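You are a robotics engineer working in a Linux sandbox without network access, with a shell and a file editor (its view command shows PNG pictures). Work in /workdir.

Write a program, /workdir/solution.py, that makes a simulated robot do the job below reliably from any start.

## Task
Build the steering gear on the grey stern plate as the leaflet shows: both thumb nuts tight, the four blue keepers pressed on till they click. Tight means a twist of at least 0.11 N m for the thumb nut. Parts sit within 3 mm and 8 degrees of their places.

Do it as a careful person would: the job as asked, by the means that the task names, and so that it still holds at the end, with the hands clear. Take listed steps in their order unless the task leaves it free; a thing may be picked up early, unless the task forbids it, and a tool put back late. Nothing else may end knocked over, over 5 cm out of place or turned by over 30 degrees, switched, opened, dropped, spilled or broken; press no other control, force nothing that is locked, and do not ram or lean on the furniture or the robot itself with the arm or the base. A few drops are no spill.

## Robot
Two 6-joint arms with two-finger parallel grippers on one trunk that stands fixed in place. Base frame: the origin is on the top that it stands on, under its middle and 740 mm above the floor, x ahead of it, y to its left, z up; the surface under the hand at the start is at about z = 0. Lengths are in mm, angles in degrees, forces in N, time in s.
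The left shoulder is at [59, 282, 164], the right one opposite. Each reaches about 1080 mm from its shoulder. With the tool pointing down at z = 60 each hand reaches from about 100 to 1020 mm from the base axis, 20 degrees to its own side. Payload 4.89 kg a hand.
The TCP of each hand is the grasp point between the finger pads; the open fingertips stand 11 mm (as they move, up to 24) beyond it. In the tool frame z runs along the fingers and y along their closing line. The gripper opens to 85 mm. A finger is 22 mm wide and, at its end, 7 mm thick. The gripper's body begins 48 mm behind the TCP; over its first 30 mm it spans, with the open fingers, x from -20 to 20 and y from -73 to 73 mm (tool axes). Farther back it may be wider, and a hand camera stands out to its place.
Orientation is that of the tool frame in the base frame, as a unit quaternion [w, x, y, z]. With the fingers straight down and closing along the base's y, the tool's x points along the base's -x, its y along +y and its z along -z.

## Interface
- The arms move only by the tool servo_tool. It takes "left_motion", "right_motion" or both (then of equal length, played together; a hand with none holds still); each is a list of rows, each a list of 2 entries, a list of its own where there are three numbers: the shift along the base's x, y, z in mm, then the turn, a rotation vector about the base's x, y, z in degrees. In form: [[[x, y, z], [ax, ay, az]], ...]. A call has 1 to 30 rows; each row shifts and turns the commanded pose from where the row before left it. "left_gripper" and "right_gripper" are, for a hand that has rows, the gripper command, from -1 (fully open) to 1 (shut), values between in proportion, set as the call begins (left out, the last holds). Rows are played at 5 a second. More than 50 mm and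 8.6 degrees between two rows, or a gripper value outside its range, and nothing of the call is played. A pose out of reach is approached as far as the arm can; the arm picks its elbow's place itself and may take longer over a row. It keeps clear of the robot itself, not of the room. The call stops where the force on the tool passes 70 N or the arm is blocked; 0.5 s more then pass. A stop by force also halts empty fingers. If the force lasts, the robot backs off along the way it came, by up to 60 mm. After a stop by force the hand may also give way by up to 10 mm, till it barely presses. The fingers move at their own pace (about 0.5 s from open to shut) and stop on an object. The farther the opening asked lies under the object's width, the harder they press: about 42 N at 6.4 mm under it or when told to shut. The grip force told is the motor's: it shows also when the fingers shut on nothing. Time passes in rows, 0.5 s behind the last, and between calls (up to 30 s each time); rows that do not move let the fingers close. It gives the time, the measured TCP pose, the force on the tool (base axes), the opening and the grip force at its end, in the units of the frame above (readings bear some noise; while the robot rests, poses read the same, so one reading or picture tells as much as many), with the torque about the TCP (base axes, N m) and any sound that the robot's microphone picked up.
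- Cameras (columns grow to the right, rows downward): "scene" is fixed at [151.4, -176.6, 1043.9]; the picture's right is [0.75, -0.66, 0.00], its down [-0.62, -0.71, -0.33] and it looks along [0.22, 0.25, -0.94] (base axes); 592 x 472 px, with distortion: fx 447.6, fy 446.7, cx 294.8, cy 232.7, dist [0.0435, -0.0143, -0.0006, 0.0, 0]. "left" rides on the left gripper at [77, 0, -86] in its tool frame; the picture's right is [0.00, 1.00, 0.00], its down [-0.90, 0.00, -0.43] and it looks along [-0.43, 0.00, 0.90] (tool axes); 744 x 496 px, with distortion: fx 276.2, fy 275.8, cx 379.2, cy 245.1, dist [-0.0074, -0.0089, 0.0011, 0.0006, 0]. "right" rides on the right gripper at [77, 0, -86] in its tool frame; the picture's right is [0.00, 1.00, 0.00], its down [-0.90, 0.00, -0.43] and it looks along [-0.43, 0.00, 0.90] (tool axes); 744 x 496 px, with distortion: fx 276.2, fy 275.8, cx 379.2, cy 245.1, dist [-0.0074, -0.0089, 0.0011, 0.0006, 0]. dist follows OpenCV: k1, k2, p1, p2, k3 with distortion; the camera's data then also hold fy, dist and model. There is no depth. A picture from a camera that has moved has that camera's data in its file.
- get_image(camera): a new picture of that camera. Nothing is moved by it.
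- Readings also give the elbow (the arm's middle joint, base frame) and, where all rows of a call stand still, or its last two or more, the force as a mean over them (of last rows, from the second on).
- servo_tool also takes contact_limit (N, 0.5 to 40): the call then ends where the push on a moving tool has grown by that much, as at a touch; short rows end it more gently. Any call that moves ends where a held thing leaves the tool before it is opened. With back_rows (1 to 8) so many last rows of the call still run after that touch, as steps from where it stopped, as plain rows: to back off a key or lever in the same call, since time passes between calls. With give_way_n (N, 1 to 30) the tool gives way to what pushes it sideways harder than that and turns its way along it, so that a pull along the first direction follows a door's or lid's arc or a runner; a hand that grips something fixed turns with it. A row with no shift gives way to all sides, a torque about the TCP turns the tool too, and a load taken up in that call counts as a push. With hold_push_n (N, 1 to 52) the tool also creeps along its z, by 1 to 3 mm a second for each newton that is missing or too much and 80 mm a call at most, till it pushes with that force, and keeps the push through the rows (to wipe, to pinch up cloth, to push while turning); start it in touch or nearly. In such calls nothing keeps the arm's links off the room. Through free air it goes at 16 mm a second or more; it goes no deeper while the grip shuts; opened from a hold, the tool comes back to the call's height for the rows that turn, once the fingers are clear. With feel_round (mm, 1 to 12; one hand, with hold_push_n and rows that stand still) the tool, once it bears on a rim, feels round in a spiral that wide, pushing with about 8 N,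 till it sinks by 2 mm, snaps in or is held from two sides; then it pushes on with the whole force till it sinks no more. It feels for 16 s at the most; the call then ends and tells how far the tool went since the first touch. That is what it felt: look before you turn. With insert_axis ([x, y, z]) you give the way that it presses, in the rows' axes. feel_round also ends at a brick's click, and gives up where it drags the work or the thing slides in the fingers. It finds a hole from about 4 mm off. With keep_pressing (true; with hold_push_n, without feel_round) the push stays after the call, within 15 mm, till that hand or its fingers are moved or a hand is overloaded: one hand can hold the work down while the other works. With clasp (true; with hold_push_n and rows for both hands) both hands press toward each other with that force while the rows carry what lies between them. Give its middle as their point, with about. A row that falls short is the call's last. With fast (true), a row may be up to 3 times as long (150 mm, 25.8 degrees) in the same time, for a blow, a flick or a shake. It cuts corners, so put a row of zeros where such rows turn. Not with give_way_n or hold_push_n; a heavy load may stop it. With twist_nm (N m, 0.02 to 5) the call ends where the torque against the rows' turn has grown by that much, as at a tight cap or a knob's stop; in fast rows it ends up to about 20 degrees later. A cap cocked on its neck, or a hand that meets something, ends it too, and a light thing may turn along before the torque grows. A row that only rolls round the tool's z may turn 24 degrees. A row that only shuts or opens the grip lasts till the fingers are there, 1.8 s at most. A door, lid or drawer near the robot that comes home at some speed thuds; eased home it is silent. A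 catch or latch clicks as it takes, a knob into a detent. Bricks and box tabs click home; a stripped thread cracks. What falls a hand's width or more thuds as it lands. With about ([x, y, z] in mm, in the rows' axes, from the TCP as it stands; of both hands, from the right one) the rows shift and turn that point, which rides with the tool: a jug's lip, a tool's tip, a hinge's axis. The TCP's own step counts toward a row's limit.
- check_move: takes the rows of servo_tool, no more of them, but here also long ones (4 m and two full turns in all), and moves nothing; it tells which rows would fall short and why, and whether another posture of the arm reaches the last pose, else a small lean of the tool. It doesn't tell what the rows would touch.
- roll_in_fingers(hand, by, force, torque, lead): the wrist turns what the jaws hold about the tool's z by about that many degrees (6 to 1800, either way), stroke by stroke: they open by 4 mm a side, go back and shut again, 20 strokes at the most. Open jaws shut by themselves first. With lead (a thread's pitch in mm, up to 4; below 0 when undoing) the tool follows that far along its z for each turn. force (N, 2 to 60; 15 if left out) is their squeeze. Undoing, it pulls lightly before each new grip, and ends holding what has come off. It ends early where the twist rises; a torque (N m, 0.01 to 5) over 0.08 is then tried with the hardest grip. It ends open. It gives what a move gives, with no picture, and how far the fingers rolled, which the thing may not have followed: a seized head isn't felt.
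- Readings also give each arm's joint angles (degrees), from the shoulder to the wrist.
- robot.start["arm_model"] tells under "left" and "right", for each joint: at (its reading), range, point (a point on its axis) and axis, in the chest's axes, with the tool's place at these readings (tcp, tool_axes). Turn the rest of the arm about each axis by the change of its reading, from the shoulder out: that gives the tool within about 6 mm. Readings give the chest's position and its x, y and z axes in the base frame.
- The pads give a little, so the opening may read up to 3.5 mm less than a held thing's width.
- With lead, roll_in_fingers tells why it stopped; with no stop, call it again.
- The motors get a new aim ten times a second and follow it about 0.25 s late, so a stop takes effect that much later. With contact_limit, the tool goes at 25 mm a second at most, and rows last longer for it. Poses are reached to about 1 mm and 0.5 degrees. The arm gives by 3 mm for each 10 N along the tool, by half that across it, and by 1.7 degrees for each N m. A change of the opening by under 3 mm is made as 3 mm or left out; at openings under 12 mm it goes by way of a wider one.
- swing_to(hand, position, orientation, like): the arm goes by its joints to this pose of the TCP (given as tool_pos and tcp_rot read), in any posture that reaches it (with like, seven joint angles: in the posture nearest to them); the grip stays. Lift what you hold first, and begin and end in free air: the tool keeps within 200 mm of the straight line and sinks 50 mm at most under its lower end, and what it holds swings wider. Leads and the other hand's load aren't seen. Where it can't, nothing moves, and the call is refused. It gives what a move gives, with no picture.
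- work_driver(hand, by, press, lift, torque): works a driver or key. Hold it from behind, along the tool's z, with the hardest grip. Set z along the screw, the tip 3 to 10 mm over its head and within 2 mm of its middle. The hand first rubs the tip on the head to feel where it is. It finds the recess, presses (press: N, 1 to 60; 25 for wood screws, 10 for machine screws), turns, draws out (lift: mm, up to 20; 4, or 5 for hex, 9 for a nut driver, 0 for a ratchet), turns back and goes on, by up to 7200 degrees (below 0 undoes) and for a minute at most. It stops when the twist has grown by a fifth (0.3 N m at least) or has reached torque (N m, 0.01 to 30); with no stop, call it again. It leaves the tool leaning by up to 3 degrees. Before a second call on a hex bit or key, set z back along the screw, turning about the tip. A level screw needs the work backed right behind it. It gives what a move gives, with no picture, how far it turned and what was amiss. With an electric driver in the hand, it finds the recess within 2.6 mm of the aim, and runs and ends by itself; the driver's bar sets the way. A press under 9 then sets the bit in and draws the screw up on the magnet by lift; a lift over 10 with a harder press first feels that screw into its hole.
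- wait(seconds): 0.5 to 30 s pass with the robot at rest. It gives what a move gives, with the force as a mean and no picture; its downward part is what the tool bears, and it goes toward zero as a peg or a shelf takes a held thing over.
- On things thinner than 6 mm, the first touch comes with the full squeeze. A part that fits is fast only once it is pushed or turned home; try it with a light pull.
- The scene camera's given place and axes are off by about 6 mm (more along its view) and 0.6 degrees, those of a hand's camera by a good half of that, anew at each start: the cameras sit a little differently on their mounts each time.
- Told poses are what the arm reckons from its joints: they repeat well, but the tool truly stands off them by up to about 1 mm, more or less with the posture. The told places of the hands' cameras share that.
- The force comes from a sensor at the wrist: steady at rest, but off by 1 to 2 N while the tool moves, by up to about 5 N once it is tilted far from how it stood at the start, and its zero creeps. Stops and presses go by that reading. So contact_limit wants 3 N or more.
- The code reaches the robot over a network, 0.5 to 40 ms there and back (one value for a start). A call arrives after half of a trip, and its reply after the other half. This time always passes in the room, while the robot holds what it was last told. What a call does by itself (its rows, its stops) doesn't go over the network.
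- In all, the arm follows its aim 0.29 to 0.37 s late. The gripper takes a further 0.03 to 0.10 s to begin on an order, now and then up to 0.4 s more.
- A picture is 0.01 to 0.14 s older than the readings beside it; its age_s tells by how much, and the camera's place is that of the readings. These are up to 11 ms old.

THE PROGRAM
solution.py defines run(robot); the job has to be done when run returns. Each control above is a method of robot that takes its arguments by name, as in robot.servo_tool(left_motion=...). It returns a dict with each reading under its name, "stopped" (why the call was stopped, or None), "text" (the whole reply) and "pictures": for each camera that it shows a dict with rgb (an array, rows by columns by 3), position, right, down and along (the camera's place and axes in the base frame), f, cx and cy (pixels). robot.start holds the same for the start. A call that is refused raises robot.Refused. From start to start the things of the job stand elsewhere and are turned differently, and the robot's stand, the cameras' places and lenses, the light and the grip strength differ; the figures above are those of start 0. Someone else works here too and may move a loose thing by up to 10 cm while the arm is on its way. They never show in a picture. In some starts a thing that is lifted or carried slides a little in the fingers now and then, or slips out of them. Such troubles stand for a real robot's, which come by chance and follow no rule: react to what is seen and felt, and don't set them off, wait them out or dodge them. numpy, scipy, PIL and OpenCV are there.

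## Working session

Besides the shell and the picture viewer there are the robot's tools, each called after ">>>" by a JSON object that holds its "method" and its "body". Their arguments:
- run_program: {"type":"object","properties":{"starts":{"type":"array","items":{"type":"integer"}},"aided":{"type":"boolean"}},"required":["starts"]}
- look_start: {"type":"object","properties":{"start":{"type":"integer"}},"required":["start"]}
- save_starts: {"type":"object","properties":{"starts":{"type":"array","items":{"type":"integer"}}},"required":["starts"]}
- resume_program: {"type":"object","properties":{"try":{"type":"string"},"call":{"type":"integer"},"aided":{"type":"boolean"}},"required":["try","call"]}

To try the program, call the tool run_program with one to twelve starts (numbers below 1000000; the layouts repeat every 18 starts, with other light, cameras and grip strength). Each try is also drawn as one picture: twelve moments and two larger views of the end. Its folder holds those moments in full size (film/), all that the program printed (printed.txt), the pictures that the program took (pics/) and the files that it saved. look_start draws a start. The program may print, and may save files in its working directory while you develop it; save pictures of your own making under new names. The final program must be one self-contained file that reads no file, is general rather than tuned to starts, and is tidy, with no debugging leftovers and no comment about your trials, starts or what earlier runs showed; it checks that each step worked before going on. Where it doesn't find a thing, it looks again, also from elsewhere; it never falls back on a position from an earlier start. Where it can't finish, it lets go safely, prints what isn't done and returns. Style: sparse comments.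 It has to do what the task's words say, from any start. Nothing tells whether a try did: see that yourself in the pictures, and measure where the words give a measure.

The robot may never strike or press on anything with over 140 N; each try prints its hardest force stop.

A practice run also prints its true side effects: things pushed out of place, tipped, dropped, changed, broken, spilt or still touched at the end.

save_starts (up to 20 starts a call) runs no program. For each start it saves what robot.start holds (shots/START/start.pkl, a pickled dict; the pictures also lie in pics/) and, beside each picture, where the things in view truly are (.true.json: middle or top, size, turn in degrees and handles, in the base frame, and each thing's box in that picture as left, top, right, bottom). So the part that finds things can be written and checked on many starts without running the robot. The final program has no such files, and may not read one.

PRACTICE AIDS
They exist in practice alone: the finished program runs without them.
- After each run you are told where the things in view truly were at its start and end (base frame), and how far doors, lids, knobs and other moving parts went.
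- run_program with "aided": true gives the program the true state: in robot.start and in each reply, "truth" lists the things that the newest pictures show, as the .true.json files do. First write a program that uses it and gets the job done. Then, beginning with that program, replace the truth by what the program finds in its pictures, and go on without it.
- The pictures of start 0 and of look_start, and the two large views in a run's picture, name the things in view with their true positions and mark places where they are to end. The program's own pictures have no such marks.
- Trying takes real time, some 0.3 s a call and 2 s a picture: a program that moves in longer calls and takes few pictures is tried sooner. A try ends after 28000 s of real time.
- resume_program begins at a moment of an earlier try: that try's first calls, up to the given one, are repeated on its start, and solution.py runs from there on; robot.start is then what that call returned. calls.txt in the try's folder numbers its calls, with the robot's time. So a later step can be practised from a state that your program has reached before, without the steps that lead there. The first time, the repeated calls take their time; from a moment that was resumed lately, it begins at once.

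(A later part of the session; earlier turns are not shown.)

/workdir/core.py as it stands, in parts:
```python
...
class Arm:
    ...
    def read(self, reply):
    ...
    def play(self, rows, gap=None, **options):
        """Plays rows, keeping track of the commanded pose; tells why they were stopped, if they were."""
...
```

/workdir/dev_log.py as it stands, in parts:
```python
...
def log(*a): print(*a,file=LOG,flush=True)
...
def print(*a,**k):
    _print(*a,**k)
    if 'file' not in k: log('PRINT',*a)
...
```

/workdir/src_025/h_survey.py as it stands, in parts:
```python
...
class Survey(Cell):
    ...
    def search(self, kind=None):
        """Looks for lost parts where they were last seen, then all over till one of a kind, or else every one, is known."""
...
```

>>> {"method": "resume_program", "body": {"try": "034_start67", "call": 136}}

```text
start 67: the program ran to its end; ended at 235 s after 72 calls; force stops 0; side effects: none; picture: runs/035_start67/film.png
truly, at the start (base frame, mm): steering servo middle [210.0, -315.0, 32.0], turned -102.0 degrees; rudder bush middle [227.0, 2.0, 14.0], turned 28.0 degrees; rudder bush middle [128.0, -213.0, 14.0], turned -55.0 degrees; red tiller middle [312.0, 215.0, 11.0], turned -179.0 degrees; green tiller middle [280.0, -160.0, 7.0], turned 3.0 degrees; servo horn middle [420.0, -21.0, 10.0], turned 132.0 degrees; tie bar middle [495.0, 72.0, 14.0], turned -83.0 degrees; drag link middle [455.0, 70.0, 15.0], turned -90.0 degrees; thumb nut middle [213.0, 162.0, 11.0], turned 47.0 degrees; thumb nut middle [497.0, -31.0, 11.0], turned 28.0 degrees; link keeper middle [423.0, 155.0, 7.0], turned 11.0 degrees; link keeper middle [372.0, 334.0, 7.0], turned 14.0 degrees; link keeper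 middle [468.0, -177.0, 7.0], turned 156.0 degrees; link keeper middle [475.0, -141.0, 7.0], turned 68.0 degrees; leaflet middle [664.0, 27.0, 133.0], turned -92.0 degrees; fore deck middle [535.0, 441.0, 9.0], turned -90.0 degrees
truly, at the end (base frame, mm): steering servo middle [270.0, 110.0, 45.0], turned -91.0 degrees; rudder bush middle [227.0, 2.0, 14.0], turned 28.0 degrees; rudder bush middle [128.0, -213.0, 14.0], turned -55.0 degrees; red tiller middle [312.0, 215.0, 11.0], turned -179.0 degrees; green tiller middle [280.0, -160.0, 7.0], turned 3.0 degrees; servo horn middle [420.0, -21.0, 10.0], turned 132.0 degrees; tie bar middle [495.0, 72.0, 14.0], turned -83.0 degrees; drag link middle [455.0, 70.0, 15.0], turned -90.0 degrees; thumb nut middle [213.0, 162.0, 11.0], turned 47.0 degrees; thumb nut middle [497.0, -31.0, 11.0], turned 28.0 degrees; link keeper middle [423.0, 155.0, 7.0], turned 11.0 degrees; link keeper middle [372.0, 334.0, 7.0], turned 14.0 degrees; link keeper middle [468.0, -177.0, 7.0], turned 156.0 degrees; link keeper middle [475.0, -141.0, 7.0], turned 68.0 degrees; wheelhouse roof middle [280.0, 390.0, 12.0], turned -90.0 degrees; aft deck middle [405.0, 445.0, 16.0], turned -90.0 degrees
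Not done: a nut isn't fitted; a nut isn't fitted; a bush isn't fitted; a bush isn't fitted; a red tiller isn't fitted; a green tiller isn't fitted; a horn isn't fitted; a tie bar isn't fitted; a drag link isn't fitted; a keeper isn't fitted; a keeper isn't fitted; a keeper isn't fitted; a keeper isn't fitted; the linkage isn't centred
calls 72 time 235.2 cpu 10
```

```bash
cd /workdir && head -n 120 runs/035_start67/log.txt | cut -c1-250
```

```text
#1 131s l wait restore<<lambda> p[-205.15  194.96  195.06] F[0.2 0.9 0.5] T[-0.14  0.02  0.01] g85.1/0.1  
   Q left [ 10.3 -57.8 141.2  83.6  89.9 -39.8] [ 10.49 -57.59 141.07  83.68  89.83 -39.67] fk 1.1
#2 132s r wait restore<<lambda> p[-202.78 -347.75  194.92] F[-0.5 -0.5  0.5] T[ 0.09 -0.07  0.  ] g85.1/0.1  
   Q right [  4.9 -60.3 141.1  81.   90.1 -14.9] [  4.47 -60.56 141.16  80.72  90.1  -15.45] fk 1.1
PICK servo at [-159.25 -385.82   -1.28] left lean 0/0 score 1.04 tip [ 0.  0. 23.] to [-100.   40.   12.] cpu 1
#3 134s l serv grip<take p[-205.15  194.86  195.06] F[0.2 1.  0.6] T[-0.15  0.02  0.02] g39.2/0.1  left joints allow a turn about the tool's z of: [130.0, -210.0]
   Q left [ 10.3 -57.8 141.2  83.6  89.9 -39.8] [ 10.54 -57.56 141.07  83.7   89.83 -39.62] fk 1.2
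ROUTE right 9
       [  3.98 -57.72 138.25  83.98  90.09 -14.59] 41.9
       [  3.48 -54.88 135.34  87.23  90.08 -13.73] 41.9
       [  2.98 -52.04 132.44  90.48  90.07 -12.88] 41.9
       [  2.48 -49.2  129.53  93.74  90.06 -12.02] 41.9
       [  1.99 -46.36 126.62  96.99  90.05 -11.16] 41.9
       [  1.49 -43.52 123.72 100.24  90.03 -10.3 ] 41.9
       [  0.99 -40.68 120.81 103.49  90.02  -9.44] 41.9
       [  0.5  -37.84 117.91 106.75  90.01  -8.58] 41.9
       [  0.   -35.   115.   110.    90.    -7.73] 41.9
#5 137s r serv glide<follow p[  40.4  -356.36  419.61] F[ 2.   0.5 -0.7] T[-0.11  0.2  -0.06] g85.1/0.1  right joints allow a turn about the tool's z of: [180.0, -160.0]
   Q right [  0.1 -34.8 114.7 109.5  89.9  -7.9] [ -0.19 -34.96 114.8  109.44  89.83  -8.08] fk 1.5
ROUTE left 23
       [ 10.49 -56.5  135.75  79.43  89.83 -39.67] 41.9
       [ 14.55 -50.68 131.66  81.18  89.86 -39.44] 41.9
       [ 18.6  -44.86 127.58  82.92  89.9  -39.22] 41.9
       [ 22.66 -39.04 123.49  84.66  89.93 -39.  ] 41.9
       [ 26.72 -33.22 119.41  86.4   89.96 -38.77] 41.9
       [ 30.77 -27.39 115.32  88.15  89.99 -38.55] 41.9
       [ 34.83 -21.57 111.23  89.89  90.03 -38.33] 41.9
       [ 38.89 -15.75 107.15  91.63  90.06 -38.11] 41.9
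       [ 42.94  -9.93 103.06  93.37  90.09 -37.88] 41.9
       [ 47.    -4.11  98.98  95.12  90.12 -37.66] 41.9
       [ 49.03  -1.19  96.94  95.99  90.14 -37.55] 41.9
       [ 51.05   1.72  94.89  96.86  90.16 -37.44] 41.9
       [ 53.08   4.63  92.85  97.73  90.17 -37.33] 41.9
       [ 55.11   7.54  90.81  98.6   90.19 -37.21] 41.9
       [ 57.14  10.45  88.77  99.47  90.21 -37.1 ] 41.9
       [ 59.17  13.36  86.72 100.34  90.22 -36.99] 41.9
       [ 61.2   16.27  84.68 101.22  90.24 -36.88] 41.9
       [ 63.22  19.18  82.64 102.09  90.25 -36.77] 28.6
       [ 65.25  22.09  80.6  102.96  90.27 -36.66] 15.7
       [ 66.35  26.94  77.07 104.26  90.28 -35.56] 19.1
       [ 67.36  31.89  72.95 105.1   90.28 -34.55] 14.7
       [ 68.28  37.    68.18 105.43  90.28 -33.63] 23.0
       [ 68.42  38.62  69.03 107.91  90.29 -33.49] 29.8
#7 142s l serv glide<follow p[-160.46 -386.9   136.06] F[-0.3  0.8  0.2] T[-0.12 -0.06  0.02] g39.2/0.0  left joints allow a turn about the tool's z of: [140.0, -200.0]
   Q left [ 68.4  38.8  68.6 107.5  90.3 -33.4] [ 68.49  38.78  68.59 107.52  90.29 -33.27] fk 1.3
#8 143s l wait glide<follow p[-160.16 -386.6   136.06] F[-0.4  0.6  0.4] T[-0.1  -0.07  0.02] g39.2/0.0  
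   Q left [ 68.4  38.7  68.7 107.6  90.3 -33.4] [ 68.46  38.75  68.64 107.54  90.29 -33.3 ] fk 0.9
#9 144s l serv glide<take p[-159.76 -386.6   135.06] F[-0.7  0.4  0.1] T[-0.06 -0.1   0.02] g39.2/0.0  left joints allow a turn about the tool's z of: [140.0, -200.0]
   Q left [ 68.4  38.8  68.8 107.7  90.3 -33.4] [ 68.44  38.81  68.7  107.66  90.29 -33.33] fk 0.9
#10 145s l wait take<pick p[-159.76 -386.7   135.06] F[-0.5  0.2  0.1] T[-0.03 -0.08  0.02] g39.2/0.0  
   Q left [ 68.4  38.8  68.8 107.7  90.3 -33.4] [ 68.44  38.82  68.68 107.65  90.29 -33.33] fk 1.0
   Q right [  0.1 -34.9 114.8 109.7  90.   -7.8] [ -0.2  -35.13 115.   109.72  89.8   -8.1 ] fk 1.3
CONFIRM *serv 0.83/351 d0.4
#12 147s l serv glide<take p[-159.52 -385.56  105.16] F[-0.5  0.6  0.7] T[-0.08 -0.07  0.03] g39.2/0.1  left hand out of reach, approached as far as the arm can: row 2 (row 2: the arm would meet the other arm; short by 8.0 mm and 0.0 degrees) left jo
   Q left [ 68.3  40.1  71.1 111.3  90.3 -33.5] [ 68.39  40.1   71.09 111.34  90.29 -33.38] fk 1.2
#13 148s l wait glide<take p[-159.51 -385.66  105.46] F[-0.4  0.4  0.6] T[-0.06 -0.07  0.02] g39.2/0.0  
   Q left [ 68.3  40.1  71.1 111.4  90.3 -33.5] [ 68.39  40.1   71.05 111.3   90.29 -33.38] fk 1.3
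the left arm didn't arrive: None
closest 43 4 22.53495150979009 [ 167.93 -307.89  185.52   32.  ] [  59.87 -270.    163.9    62.  ] [ 68.39  40.1   71.05 111.3   90.29 -33.38] [ -0.03 -34.98 114.95 109.87  89.99  -7.83]
#14 149s l wait withdraw<recover p[-159.51 -385.66  105.36] F[-0.3  0.6  0.3] T[-0.09 -0.06  0.02] g39.2/0.2  
   Q left [ 68.3  40.1  71.1 111.4  90.3 -33.5] [ 68.39  40.1   71.06 111.31  90.29 -33.38] fk 1.2
#15 151s l serv withdraw<recover p[-159.47 -385.7   135.46] F[-1.2 -0.1  0.1] T[ 0.03 -0.19  0.01] g39.2/0.1  left joints allow a turn about the tool's z of: [140.0, -200.0]
   Q left [ 68.3  38.7  69.  107.8  90.3 -33.5] [ 68.39  38.67  68.87 107.69  90.29 -33.38] fk 1.7
#16 152s l serv withdraw<recover p[-159.33 -385.73  159.26] F[-0.4 -0.7 -0.9] T[ 0.1  -0.06  0.  ] g39.2/0.0  left joints allow a turn about the tool's z of: [140.0, -200.0]
   Q left [ 68.3  37.7  67.  104.8  90.3 -33.5] [ 68.38  37.72  66.87 104.74  90.29 -33.39] fk 1.4
#17 153s r wait withdraw<recover p[  40.2  -356.36  419.61] F[ 1.8  0.5 -0.7] T[-0.11  0.2  -0.06] g85.1/0.1  
   Q right [  0.1 -34.9 114.8 109.7  90.   -7.8] [ -0.2  -35.13 115.   109.72  89.8   -8.1 ] fk 1.3
#18 154s r serv withdraw<recover p[  40.2  -356.36  419.61] F[ 1.7  0.6 -0.4] T[-0.12  0.2  -0.06] g85.1/0.1  right joints allow a turn about the tool's z of: [180.0, -160.0]
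   Q right [  0.1 -34.9 114.8 109.7  90.   -7.8] [ -0.2  -35.13 115.   109.72  89.8   -8.1 ] fk 1.3
PICK servo at [-158.96 -385.71   -1.14] left lean 0/0 score 1.04 tip [ 0.  0. 23.] to [-100.   40.   12.] cpu 2
#19 155s l serv grip<take p[-159.33 -385.73  159.06] F[-0.2 -0.3 -0.9] T[ 0.04 -0.03 -0.01] g39.2/0.1  left joints allow a turn about the tool's z of: [140.0, -200.0]
   Q left [ 68.3  37.7  67.  104.8  90.3 -33.5] [ 68.38  37.72  66.89 104.77  90.29 -33.39] fk 1.3
ROUTE right 23
       [  1.72 -35.98 112.08 105.26  87.85  -7.37] 25.3
       [  3.63 -36.83 109.16 100.79  85.9   -6.64] 21.2
       [  5.55 -37.68 106.23  96.33  83.95  -5.9 ] 21.5
       [  7.47 -38.53 103.31  91.86  81.99  -5.17] 36.3
       [  9.39 -39.39 100.39  87.4   80.04  -4.43] 41.9
       [ 11.31 -40.24  97.47  82.94  78.09  -3.7 ] 41.9
       [ 13.23 -41.09  94.55  78.47  76.14  -2.96] 26.1
       [ 15.15 -41.94  91.63  74.01  74.18  -2.23] 11.2
       [ 21.   -41.46  93.24  76.49  75.27  -2.36] 19.3
       [ 26.86 -40.98  94.85  78.97  76.36  -2.48] 27.7
       [ 32.71 -40.51  96.46  81.46  77.46  -2.61] 36.5
       [ 38.56 -40.03  98.07  83.94  78.55  -2.73] 41.9
       [ 44.41 -39.55  99.69  86.42  79.64  -2.86] 41.9
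       [ 50.26 -39.07 101.3   88.9   80.73  -2.98] 41.9
       [ 56.11 -38.59 102.91  91.38  81.82  -3.11] 41.9
       [ 61.96 -38.11 104.52  93.87  82.91  -3.24] 41.9
       [ 67.82 -37.63 106.13  96.35  84.    -3.36] 41.9
       [ 73.67 -37.15 107.75  98.83  85.09  -3.49] 41.9
       [ 79.52 -36.68 109.36 101.31  86.18  -3.61] 28.8
       [ 85.37 -36.2  110.97 103.79  87.27  -3.74] 26.3
       [ 91.22 -35.72 112.58 106.28  88.36  -3.86] 39.8
       [ 97.07 -35.24 114.19 108.76  89.45  -3.99] 38.3
       [100.   -35.   115.   110.    90.    -4.05] 37.6
#21 161s r serv glide<follow p[-501.08 -168.48  421.24] F[-0.3 -1.4  2. ] T[ 0.06 -0.04 -0.02] g85.1/0.1  right joints allow a turn about the tool's z of: [180.0, -170.0]
   Q right [ 99.7 -34.8 114.9 110.2  90.   -4.1] [100.05 -35.01 115.03 110.16  90.07  -3.86] fk 2.8
ROUTE left 1
       [ 68.33  38.67  68.9  107.72  90.17 -33.48] 30.0
#23 162s l serv glide<follow p[-159.16 -386.    135.66] F[-0.2  0.   0.7] T[-0.03 -0.03  0.03] g39.2/0.1  left joints allow a turn about the tool's z of: [140.0, -200.0]
   Q left [ 68.3  38.7  68.8 107.7  90.3 -33.5] [ 68.38  38.71  68.77 107.63  90.29 -33.39] fk 1.1
#24 163s l serv glide<take p[-159.16 -386.    135.46] F[-0.2  0.1  0.7] T[-0.02 -0.04  0.04] g39.2/0.1  left joints allow a turn about the tool's z of: [140.0, -200.0]
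   Q left [ 68.3  38.7  68.9 107.7  90.3 -33.5] [ 68.38  38.72  68.79 107.66  90.29 -33.39] fk 1.2
#25 164s l wait take<pick p[-159.16 -386.    135.46] F[-0.2  0.2  0.6] T[-0.04 -0.02  0.03] g39.2/0.0  
   Q left [ 68.3  38.7  68.9 107.7  90.3 -33.5] [ 68.38  38.72  68.79 107.66  90.29 -33.39] fk 1.2
   Q right [ 99.6 -34.9 114.9 110.2  89.8  -4.2] [ 99.93 -34.98 114.99 110.05  89.95  -3.85] fk 2.4
CONFIRM *serv 0.84/353 d0.4
#27 165s l serv glide<take p[-159.26 -385.93   76.76] F[-0.7  0.5  0.6] T[-0.09 -0.12  0.03] g39.2/0.0  left joints allow a turn about the tool's z of: [140.0, -200.0]
   Q left [ 68.3  41.7  72.8 114.6  90.3 -33.5] [ 68.38  41.72  72.72 114.6   90.29 -33.39] fk 1.1
#28 166s l wait take<pick p[-159.36 -385.93   76.96] F[-0.5  0.5  0.6] T[-0.08 -0.08  0.03] g39.2/0.0  
   Q left [ 68.3  41.7  72.8 114.7  90.3 -33.5] [ 68.38  41.71  72.72 114.58  90.29 -33.39] fk 1.2
   Q right [ 99.6 -34.9 114.9 110.2  89.8  -4.2] [ 99.93 -34.98 114.99 110.05  89.95  -3.85] fk 2.4
CONFIRM *serv 0.87/376 d1.0
#30 168s l serv glide<take p[-158.67 -384.92   71.96] F[-0.6  0.4  0.2] T[-0.05 -0.1   0.02] g39.2/0.1  left joints allow a turn about the tool's z of: [140.0, -210.0]
   Q left [ 68.   41.9  73.2 115.   89.6 -33.8] [ 68.04  41.92  73.08 114.91  89.49 -33.72] fk 1.2
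#31 170s l serv feel<take p[-158.91 -385.79   48.96] F[-0.8  0.8  0.5] T[-0.11 -0.12  0.02] g39.2/0.0  left joints allow a turn about the tool's z of: [140.0, -210.0]
   Q left [ 68.1  43.4  74.2 117.6  89.6 -33.7] [ 68.13  43.44  74.08 117.51  89.64 -33.64] fk 0.5
#32 171s l serv feel<take p[-158.81 -385.39   45.26] F[-0.6  0.9 -0.5] T[-0.14 -0.08  0.01] g39.2/0.0  left joints allow a turn about the tool's z of: [140.0, -210.0]
   Q left [ 68.1  43.7  74.3 118.   89.6 -33.7] [ 68.11  43.63  74.33 117.96  89.64 -33.66] fk 0.6
```

```bash
cd /workdir && grep "didn't arrive" -B8 -A6 runs/034_start65/log.txt | cut -c1-260; echo; grep -h "out of reach" runs/0[0-3]*/log.txt | awk '{print $5}' | sort | uniq -c; grep REVIEW runs/034_start55/log.txt | tail -4 | cut -c1-700
```

```text
#553 810s r serv feel<push_home p[ -0.56  63.67 115.93] F[ 0.7 -0.1  0.2] T[ 0.05  0.1  -0.03] g15.9/29.1  right joints allow a turn about the tool's z of: [20.0, -320.0]
#554 813s r serv feel<push_home p[ -0.56  63.67 115.93] F[ 0.7 -0.2  0. ] T[ 0.04  0.11 -0.03] g15.9/29.7  right joints allow a turn about the tool's z of: [20.0, -320.0]
#555 817s r serv feel<push_home p[ -0.56  63.67 115.93] F[ 0.5 -0.4  0. ] T[ 0.07  0.08 -0.02] g15.9/29.9  right joints allow a turn about the tool's z of: [20.0, -320.0]
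#556 820s r serv feel<push_home p[ -0.56  63.67 115.93] F[ 0.6 -0.4  0.2] T[ 0.08  0.1  -0.03] g15.9/30.0  right joints allow a turn about the tool's z of: [20.0, -320.0]
#557 824s r serv feel<push_home p[ -0.56  63.67 115.93] F[ 0.8 -0.3  0.2] T[ 0.06  0.12 -0.05] g15.9/30.0  right joints allow a turn about the tool's z of: [20.0, -320.0]
#558 825s r serv push_home<insert p[  0.06  63.41 230.83] F[ 0.7 -0.2 -1. ] T[-0.01  0.1  -0.05] g15.9/29.9  right joints allow a turn about the tool's z of: [20.0, -320.0]
#559 827s r serv glide<insert p[ -0.05  63.6  250.43] F[ 0.7 -0.7 -0.6] T[ 0.05  0.08 -0.05] g15.9/29.3  right joints allow a turn about the tool's z of: [20.0, -320.0]
#560 828s r wait glide<insert p[ -0.05  63.6  250.43] F[ 0.7 -0.6 -0.5] T[ 0.05  0.1  -0.06] g15.9/29.1  
PRINT Trouble while trying to fit the red tiller: the right arm didn't arrive: None
#561 829s l wait withdraw<recover p[-30.38 -41.44 137.8 ] F[-0.6 -1.2  0.4] T[0.12 0.   0.18] g20.3/0.0  
#562 831s l serv withdraw<recover p[-51.98 -54.58 153.79] F[-0.5 -1.   0. ] T[ 0.12 -0.04  0.13] g20.3/0.0  left joints allow a turn about the tool's z of: [190.0, -160.0]
#563 832s l serv withdraw<recover p[-51.95 -54.49 160.39] F[-0.4 -0.5  0.6] T[0.05 0.04 0.1 ] g20.3/0.1  left joints allow a turn about the tool's z of: [190.0, -160.0]
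#564 833s r wait withdraw<recover p[  0.05  63.6  250.43] F[ 0.8 -0.6 -0.4] T[ 0.05  0.1  -0.06] g15.9/29.3  
#565 834s r serv withdraw<recover p[ -0.05  63.6  250.43] F[ 0.6 -0.4 -0.6] T[ 0.03  0.08 -0.05] g15.9/30.3  right joints allow a turn about the tool's z of: [20.0, -320.0]
#567 840s r serv glide<follow p[  -2.04 -329.3    50.54] F[-0.9  1.7 -0.1] T[-0.17 -0.08  0.14] g15.9/29.9  right joints allow a turn about the tool's z of: [160.0, -180.0]

      2 feel<lay_down
     14 glide<follow
      1 glide<line_up
      5 glide<take
      6 withdraw<recover
REVIEW r80 4 ser 0.82 [-100.1   40.    11.9] nut 0.81 [-100.1   -0.9   51.8] nut 0.78 [-99.9  81.2  51.9] bus 0.82 [-0.6 49.4 35. ] bus 0.78 [ -0.2 -50.1  36.1] red 0.86 [-0.6 49.3 63.9] y-1.7 t1.2 gre 0.84 [ -0.2 -50.3  63.4] y-1.4 t0.8 hor 0.85 [-99.9  25.6  64. ] y3.3 t1.3 tie 0.90 [-40.3   0.6  68.5] dra 0.89 [-69.8 -10.1  68.3] kee 0.88 [-40.5  50.4  73.6] kee 0.90 [-39.9 -49.5  74.6] kee 0.93 [-69.9 -48.4  73.8] kee 0.91 [-69.4  28.   74.8]
REVIEW r87 4 ser 0.82 [-100.1   40.    12. ] nut 0.79 [-100.2   -0.8   51.8] nut 0.78 [-100.1   81.3   51.8] bus 0.82 [-0.7 49.4 35.5] bus 0.78 [ -0.5 -50.   35.7] red 0.86 [-0.7 49.4 63.9] y-1.5 t1.0 gre 0.84 [ -1.2 -50.   63.9] y-1.4 t3.0 hor 0.86 [-99.6  25.6  64. ] y2.5 t0.8 tie 0.88 [-41.1   0.7  68.1] dra 0.90 [-70.6 -10.8  67.7] kee 0.87 [-40.6  50.5  73.7] kee 0.93 [-41.5 -49.   72.5] kee 0.92 [-71.6 -48.2  70.9] kee 0.92 [-69.4  27.   74.3]
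REVIEW r88 4 ser 0.83 [-100.1   40.    12. ] nut 0.82 [-100.1   -0.8   52. ] nut 0.77 [-100.    80.9   52. ] bus 0.85 [-0.9 49.3 35.1] bus 0.79 [ -0.3 -50.3  35.2] red 0.86 [-0.8 49.4 63.7] y-1.4 t0.4 gre 0.84 [ -0.8 -50.   63.8] y-1.1 t2.2 hor 0.86 [-100.    25.5   64.3] y1.7 t2.1 tie 0.88 [-40.9   0.6  68.3] dra 0.89 [-70.3 -10.8  67.7] kee 0.87 [-40.7  50.4  73.6] kee 0.92 [-41.  -49.3  72.9] kee 0.93 [-71.1 -48.6  71.7] kee 0.92 [-69.5  26.6  73.6]
```

```bash
cd /workdir && grep "didn't arrive" -B32 runs/034_start65/log.txt | cut -c1-330 | head -27; grep -n "#55[0-7] " runs/034_start65/log.txt | head -3; sed -n 548,559p runs/034_start65/calls.txt
```

```text
#524 762s r serv glide<take p[  19.52 -339.56   37.64] F[-0.5  1.9 -0.4] T[-0.15  0.    0.16] g25.2/0.1  right joints allow a turn about the tool's z of: [160.0, -180.0]
#525 763s r wait take<pick p[  19.52 -339.56   37.64] F[-0.6  2.  -0.4] T[-0.15  0.    0.18] g25.2/0.1  
CONFIRM gree 0.85/382 d2.3 keep 0.00/0 d0.0 *red  0.81/292 d1.4
#527 764s r serv glide<take p[  14.9  -337.56   34.06] F[-0.6  1.7 -0.3] T[-0.13  0.01  0.12] g25.2/0.0  right joints allow a turn about the tool's z of: [160.0, -180.0]
#528 766s r serv feel<take p[  -1.27 -327.09   22.34] F[-0.8  2.2 -1. ] T[-0.13  0.05  0.17] g25.2/0.1  right joints allow a turn about the tool's z of: [160.0, -180.0]
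#529 767s r serv feel<take p[  -2.68 -326.99   21.85] F[-0.5  2.4 -0.1] T[-0.14  0.09  0.19] g24.9/0.1 stopped in row 4 (right hand): TOUCH right joints allow a turn about the tool's z of: [160.0, -180.0]
#530 768s r serv take<pick p[  -2.58 -326.99   21.85] F[-0.9  2.3 -0.2] T[-0.14  0.05  0.16] g24.9/0.1  right joints allow a turn about the tool's z of: [160.0, -180.0]
#531 769s r serv grip<take p[  -2.58 -327.09   21.85] F[-0.4  2.  -0.6] T[-0.14  0.06  0.18] g15.9/30.1  right joints allow a turn about the tool's z of: [160.0, -180.0]
#532 770s r serv glide<pick p[  -2.45 -326.89   28.25] F[-0.7  2.  -1. ] T[-0.13  0.02  0.15] g15.9/29.8  right joints allow a turn about the tool's z of: [160.0, -180.0]
#533 772s r serv glide<pick p[  -2.41 -326.81   58.05] F[-0.9  2.1 -1.7] T[-0.11  0.09  0.15] g15.9/30.0  right joints allow a turn about the tool's z of: [160.0, -180.0]
#535 773s l serv glide<follow p[-248.73  -21.88  420.3 ] F[0.3 0.4 1.1] T[-0.02  0.05 -0.02] g25.5/0.1  left joints allow a turn about the tool's z of: [180.0, -170.0]
#537 780s r serv glide<follow p[  0.85  66.76 141.13] F[ 1.  -0.6 -0.2] T[ 0.07  0.13 -0.07] g15.9/29.2  right joints allow a turn about the tool's z of: [20.0, -320.0]
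#538 781s l serv grip<post_watcher p[-248.53  -21.97  420.3 ] F[ 0.5 -0.1  1.3] T[ 0.06  0.08 -0.02] g20.3/0.0  left joints allow a turn about the tool's z of: [180.0, -170.0]
#540 790s l serv glide<follow p[-30.28 -40.34 138.1 ] F[-0.5 -1.   0.2] T[ 0.1  -0.01  0.17] g20.3/0.1  left joints allow a turn about the tool's z of: [180.0, -160.0]
#541 791s l wait measure<measure p[-30.38 -41.44 137.8 ] F[-0.6 -0.8  0.2] T[ 0.09 -0.01  0.14] g20.3/0.0  
#543 792s r wait measure<measure p[  0.85  66.66 141.13] F[ 1.2 -0.5 -0.3] T[ 0.07  0.16 -0.08] g15.9/29.7  
MEASURE m34 red tiller 0.76 at [  1.62  51.52 110.91] moved [1.03 1.83 0.27] [-2.3  -0.66 -0.58] tilt 2.6 sup [(array([-0.12, 50.05, 35.59]), '')] own [array([-0.09,  0.02,  0.01]), array([ 0.25, -0.02, -0.11])]
#545 795s r serv glide<line_up p[ -0.49  63.16 130.43] F[ 0.8 -0.2 -0.2] T[ 0.03  0.1  -0.03] g15.9/29.6  right joints allow a turn about the tool's z of: [20.0, -320.0]
#546 796s l wait measure<measure p[-30.38 -41.44 137.8 ] F[-0.8 -0.8  0.1] T[ 0.1  -0.03  0.13] g20.3/0.0  
#548 797s r wait measure<measure p[ -0.49  63.16 130.43] F[ 0.6 -0.1 -0.1] T[ 0.03  0.08 -0.02] g15.9/30.2  
MEASURE m35 red tiller 0.75 at [-0.02 49.46 99.86] moved [-0.17 -0.    0.33] [ 0.37 -0.06  0.06] tilt 0.5 sup [(array([ 0.24, 50.1 , 35.4 ]), '')] own [array([-0.13, -0.04,  0.08]), array([ 0.28,  0.07, -0.19])]
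#550 800s r serv glide<steer p[ -0.4   63.66 128.23] F[ 1.  -0.3  0. ] T[ 0.05  0.15 -0.05] g15.9/29.6  right joints allow a turn about the tool's z of: [20.0, -320.0]
#551 802s r serv feel<tap_in p[ -0.53  63.57 122.83] F[ 0.6 -0.2 -0.5] T[ 0.    0.08 -0.02] g15.9/29.6  right joints allow a turn about the tool's z of: [20.0, -320.0]
#552 806s r serv feel<push_home p[ -0.56  63.67 115.93] F[ 0.5 -0.3  0. ] T[ 0.05  0.08 -0.03] g15.9/29.6  right joints allow a turn about the tool's z of: [20.0, -320.0]
#553 810s r serv feel<push_home p[ -0.56  63.67 115.93] F[ 0.7 -0.1  0.2] T[ 0.05  0.1  -0.03] g15.9/29.1  right joints allow a turn about the tool's z of: [20.0, -320.0]
#554 813s r serv feel<push_home p[ -0.56  63.67 115.93] F[ 0.7 -0.2  0. ] T[ 0.04  0.11 -0.03] g15.9/29.7  right joints allow a turn about the tool's z of: [20.0, -320.0]
#555 817s r serv feel<push_home p[ -0.56  63.67 115.93] F[ 0.5 -0.4  0. ] T[ 0.07  0.08 -0.02] g15.9/29.9  right joints allow a turn about the tool's z of: [20.0, -320.0]
417:#550 800s r serv glide<steer p[ -0.4   63.66 128.23] F[ 1.  -0.3  0. ] T[ 0.05  0.15 -0.05] g15.9/29.6  right joints allow a turn about the tool's z of: [20.0, -320.0]
418:#551 802s r serv feel<tap_in p[ -0.53  63.57 122.83] F[ 0.6 -0.2 -0.5] T[ 0.    0.08 -0.02] g15.9/29.6  right joints allow a turn about the tool's z of: [20.0, -320.0]
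419:#552 806s r serv feel<push_home p[ -0.56  63.67 115.93] F[ 0.5 -0.3  0. ] T[ 0.05  0.08 -0.03] g15.9/29.6  right joints allow a turn about the tool's z of: [20.0, -320.0]
548 796.9 s wait
549 796.9 s get_image
550 799.6 s servo_tool
551 801.9 s servo_tool
552 806.3 s servo_tool
553 809.7 s servo_tool
554 813.1 s servo_tool
555 816.6 s servo_tool
556 820.0 s servo_tool
557 823.8 s servo_tool
558 825.0 s servo_tool
559 827.0 s servo_tool
```

```bash
cd /workdir && export OMP_NUM_THREADS=1
python3 - <<'EOF'
import re,glob,numpy as np
ds=[]
for f in glob.glob('/workdir/runs/03[04]_start*/log.txt'):
    L=open(f).read().split('\n')
    for a,b in zip(L,L[1:]):
        if ' serv glide' in a and ' wait glide' in b and a.split()[2]==b.split()[2]:
            p=[np.array(re.search(r'p\[([^\]]*)\]',x).group(1).split(),float) for x in (a,b)]
            ds.append(np.linalg.norm(p[0]-p[1]))
print(len(ds),np.sort(ds)[-12:].round(1))
EOF
grep -n "now(\|\.leant\|arm.move(\|\.move(" src/*.py | grep -v "^src/e_arm" | cut -c1-170 | wc -l; grep -n "now(" src/*.py | cut -c1-170; cat src/h_survey.py
```

```text
21 [0.1 0.2 0.2 0.2 0.2 0.2 0.3 0.3 0.4 0.6 0.7 1.5]
28
src/f_cell.py:50:    def now(self, arm):
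src/f_cell.py:76:        theirs = np.vstack([other.balls(q) for q in [self.now(other)] + other.booked])[:3 if alone else None]
src/f_cell.py:141:        joints += [q + (self.now(arm) - q) * share for q in joints[:1] for share in (0.25, 0.5, 0.75, 1)]
src/f_cell.py:148:        here = self.now(other)
src/f_cell.py:166:        balls = np.vstack([arm.forward(self.now(arm))[1][:LINK_BALLS - 12], other.forward(self.now(other))[1]])
src/j_hands.py:158:        here, ranked = self.now(watcher), []


# ---------------------------------------------------------------- the survey

LEVEL = spreads(20, 20, 20, 0.15, 0.15, 5)
ABOVE_ALL = 75.0


def outward(arm):
    return 1 if arm.side == "left" else -1


class Survey(Cell):
    """Finds the plate, the leaflet and the parts, and keeps the cameras true to the plate."""

    def __init__(self, robot):
        super().__init__(robot)
        self.fitted, self.last_seen, self.views = [], [], []
        self.turns = itertools.cycle((0, 70, -70, 35, -35))

    def find_fixtures(self):
        for arm in self.arms:
            arm.glide(arm.aim.shifted(Z * max(2.0, 330 - arm.aim.p[2])), gap=OPEN)
        overviews = []
        for attempt in range(3):
            for arm, (x, y, azimuth) in itertools.product(self.arms, ((420, 60, 180), (330, 30, 90))):
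                target = (x - 70 * attempt, (y + 90 * attempt) * outward(arm), 0)
                overviews += self.look_from((arm, viewpoint(target, (azimuth + turn) * outward(arm), 20, 440))
                                            for turn in (0, -25, 25, -50))
            self.plate = Body(PLATE, guess_plate(overviews), "plate")
            for arm in self.arms:
                arm.mount.error[:] = 0
            fit(overviews, [(self.plate, spreads(20, 20, 1, 0.1, 0.1, 5))], reach=14, mounts=True)
            if agreement(overviews, self.plate, slack=1.5)[0] > 0.4:
                break
        else:
            raise Trouble("the stern plate isn't in sight")
        frame = self.plate.pose
        face = Body(LEAFLET_FACE, guess_leaflet(overviews, frame))
        fit(overviews, [(face, spreads(8, 8, 0.5, 0.1, 0.1, 2))], reach=14, cameras=False)
        stands, rack = Body(STANDS, frame, "stands"), Body(RACK, frame, "rack")
        self.fixtures += [self.plate, stands, rack, Body(LEAFLET, face.pose, "leaflet")]
        self.zones += [block(*box, frame) for box in SURROUNDS]
        self.floor = ABOVE_ALL
        self.views = [view for arm in self.arms for view in self.calibrate(arm)]
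        stands.pose = rack.pose = self.plate.pose

    def calibrate(self, arm):
        """Finds from pictures of the plate how the arm's camera sits and how far its reckoning is off."""
        views = []
        for x, azimuth, slant, distance in ((-50, 40, 18, 250), (-50, 90, 45, 235), (-30, 130, 16, 215),
                                            (-60, 180, 42, 230), (-50, 225, 16, 240)):
            target = self.plate.pose((x, 0, 25))
            views += self.look_from((arm, viewpoint(target, (azimuth + turn) * outward(arm), slant, distance + back))
                                    for back in (0, 30, 70) for turn in (0, 20, -20))
        seen = Body(PLATE, self.plate.pose, "plate")
        for reach in (16, 4):
            fit(views, [(seen, LEVEL)], reach=reach, mounts=True)
        if len(views) < 3 or agreement(views, seen)[0] < 0.5:
            raise Trouble(f"the {arm.side} camera doesn't show the plate clearly")
        if arm is self.arms[0]:
            self.plate.pose = seen.pose.shifted(-Z * seen.pose((-50, 0, 0))[2])
        shift = self.plate.pose((-50, 0, 50)) - seen.pose((-50, 0, 50))
        arm.mount.bias += shift
        arm.aim, arm.at = arm.aim.shifted(shift), arm.at.shifted(shift)
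        arm.mount.grey = plate_grey(views, self.plate)
        return views

    def sweep(self, turn):
        """Pictures of the whole work place from above."""
        views = []
        for arm in self.arms:
            rows = (20, 200) if arm.side == "left" else (-160, -350)
            for x, y in [(x, rows[0]) for x in (-210, -30, 150)] + [(x, rows[1]) for x in (150, -30, -210)]:
                target = self.plate.pose((x, y, 0))
                azimuth = (60 if x > 0 else 100) * outward(arm) + turn
                views += self.look_from((hand, viewpoint(target, azimuth + swing, slant, distance))
                                        for hand in (arm, self.other(arm)) for slant, distance in ((14, 290), (28, 340))
                                        for swing in (0, 30, -30, 60, -60, 90, -90, 130, -130, 180))
        return views

    def look_round(self, point, distance, level=10.0):
        """Pictures of a spot from four sides."""
        target = np.r_[point[:2], level]
        arms = sorted(self.arms, key=lambda arm: -outward(arm) * point[1])
        views = []
        for azimuth in (45, 135, 225, 315):
            views += self.look_from((arm, viewpoint(target, azimuth * outward(arms[0]) + swing, slant, distance + back))
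                                    for slant, back in ((30, 0), (15, 30), (25, 100)) for arm in arms
                                    for swing in (0, 25, -25))
        return views

    def missing(self):
        counts = {kind: count - sum(part.name == kind for part in self.parts) for kind, count in KIT.items()}
        return {kind: count for kind, count in counts.items() if count}

    def shown(self, part, views, least):
        """False where the views show that a part is no longer about where it was."""
        trial, others = Body(part.shape, part.pose), self.things(part)
        fit(views, [(trial, spreads(1.2, 1.2, 0.5, 1.5, 1.5, 2))], others=others, reach=5, cameras=False)
        score, count = agreement(views, trial, others, slack=1.0)
        return count <= 40 or score > least

    def gather(self, views, low, high):
        """Takes note of the parts that have gone from between two corners, or surely show there; tells doubtful ones."""
        for part in self.things(*self.fixtures, *self.fitted):
            if (part.middle > low - 30)[:2].all() and (part.middle < high + 30)[:2].all():
                close = [view for view in views if view.scale(part.middle) > 0.7]
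                if not self.shown(part, best_views(close, part, self.things(part), 4), 0.45):
                    self.parts.remove(part)
        doubtful = []
        for part, sureness in find_parts(views, self.things(), self.missing(), np.r_[low[:2], 1.5], np.r_[high[:2], 92]):
            part.views = best_views(views, part, self.things(), 4)
            (self.parts if sureness > SURE else doubtful).append(part)
        return doubtful

    def search_near(self, point, reach, distance):
        if self.missing():
            return self.gather(self.look_round(point, distance), point - reach, point + reach)
        return []

    def search(self, kind=None):
        """Looks for lost parts where they were last seen, then all over till one of a kind, or else every one, is known."""
        while self.last_seen:
            for part in self.search_near(self.last_seen.pop(), 200, 260):
                self.search_near(part.middle, 70, 200)
        for _ in range(3):
            if not self.missing() or any(part.name == kind for part in self.things(*self.fitted)):
                return
            views, self.views = self.sweep(next(self.turns)) + self.views, []
            middle = self.plate.pose.p
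            for part in self.gather(views, np.maximum(middle - (400, 520, 0), (10, -600, 0)), middle + (330, 380, 0)):
                self.search_near(part.middle, 70, 200)

    def lose(self, part):
        if part in self.parts:
            self.parts.remove(part)
            self.last_seen.append(part.middle)
        if part in self.fitted:
            self.fitted.remove(part)
```

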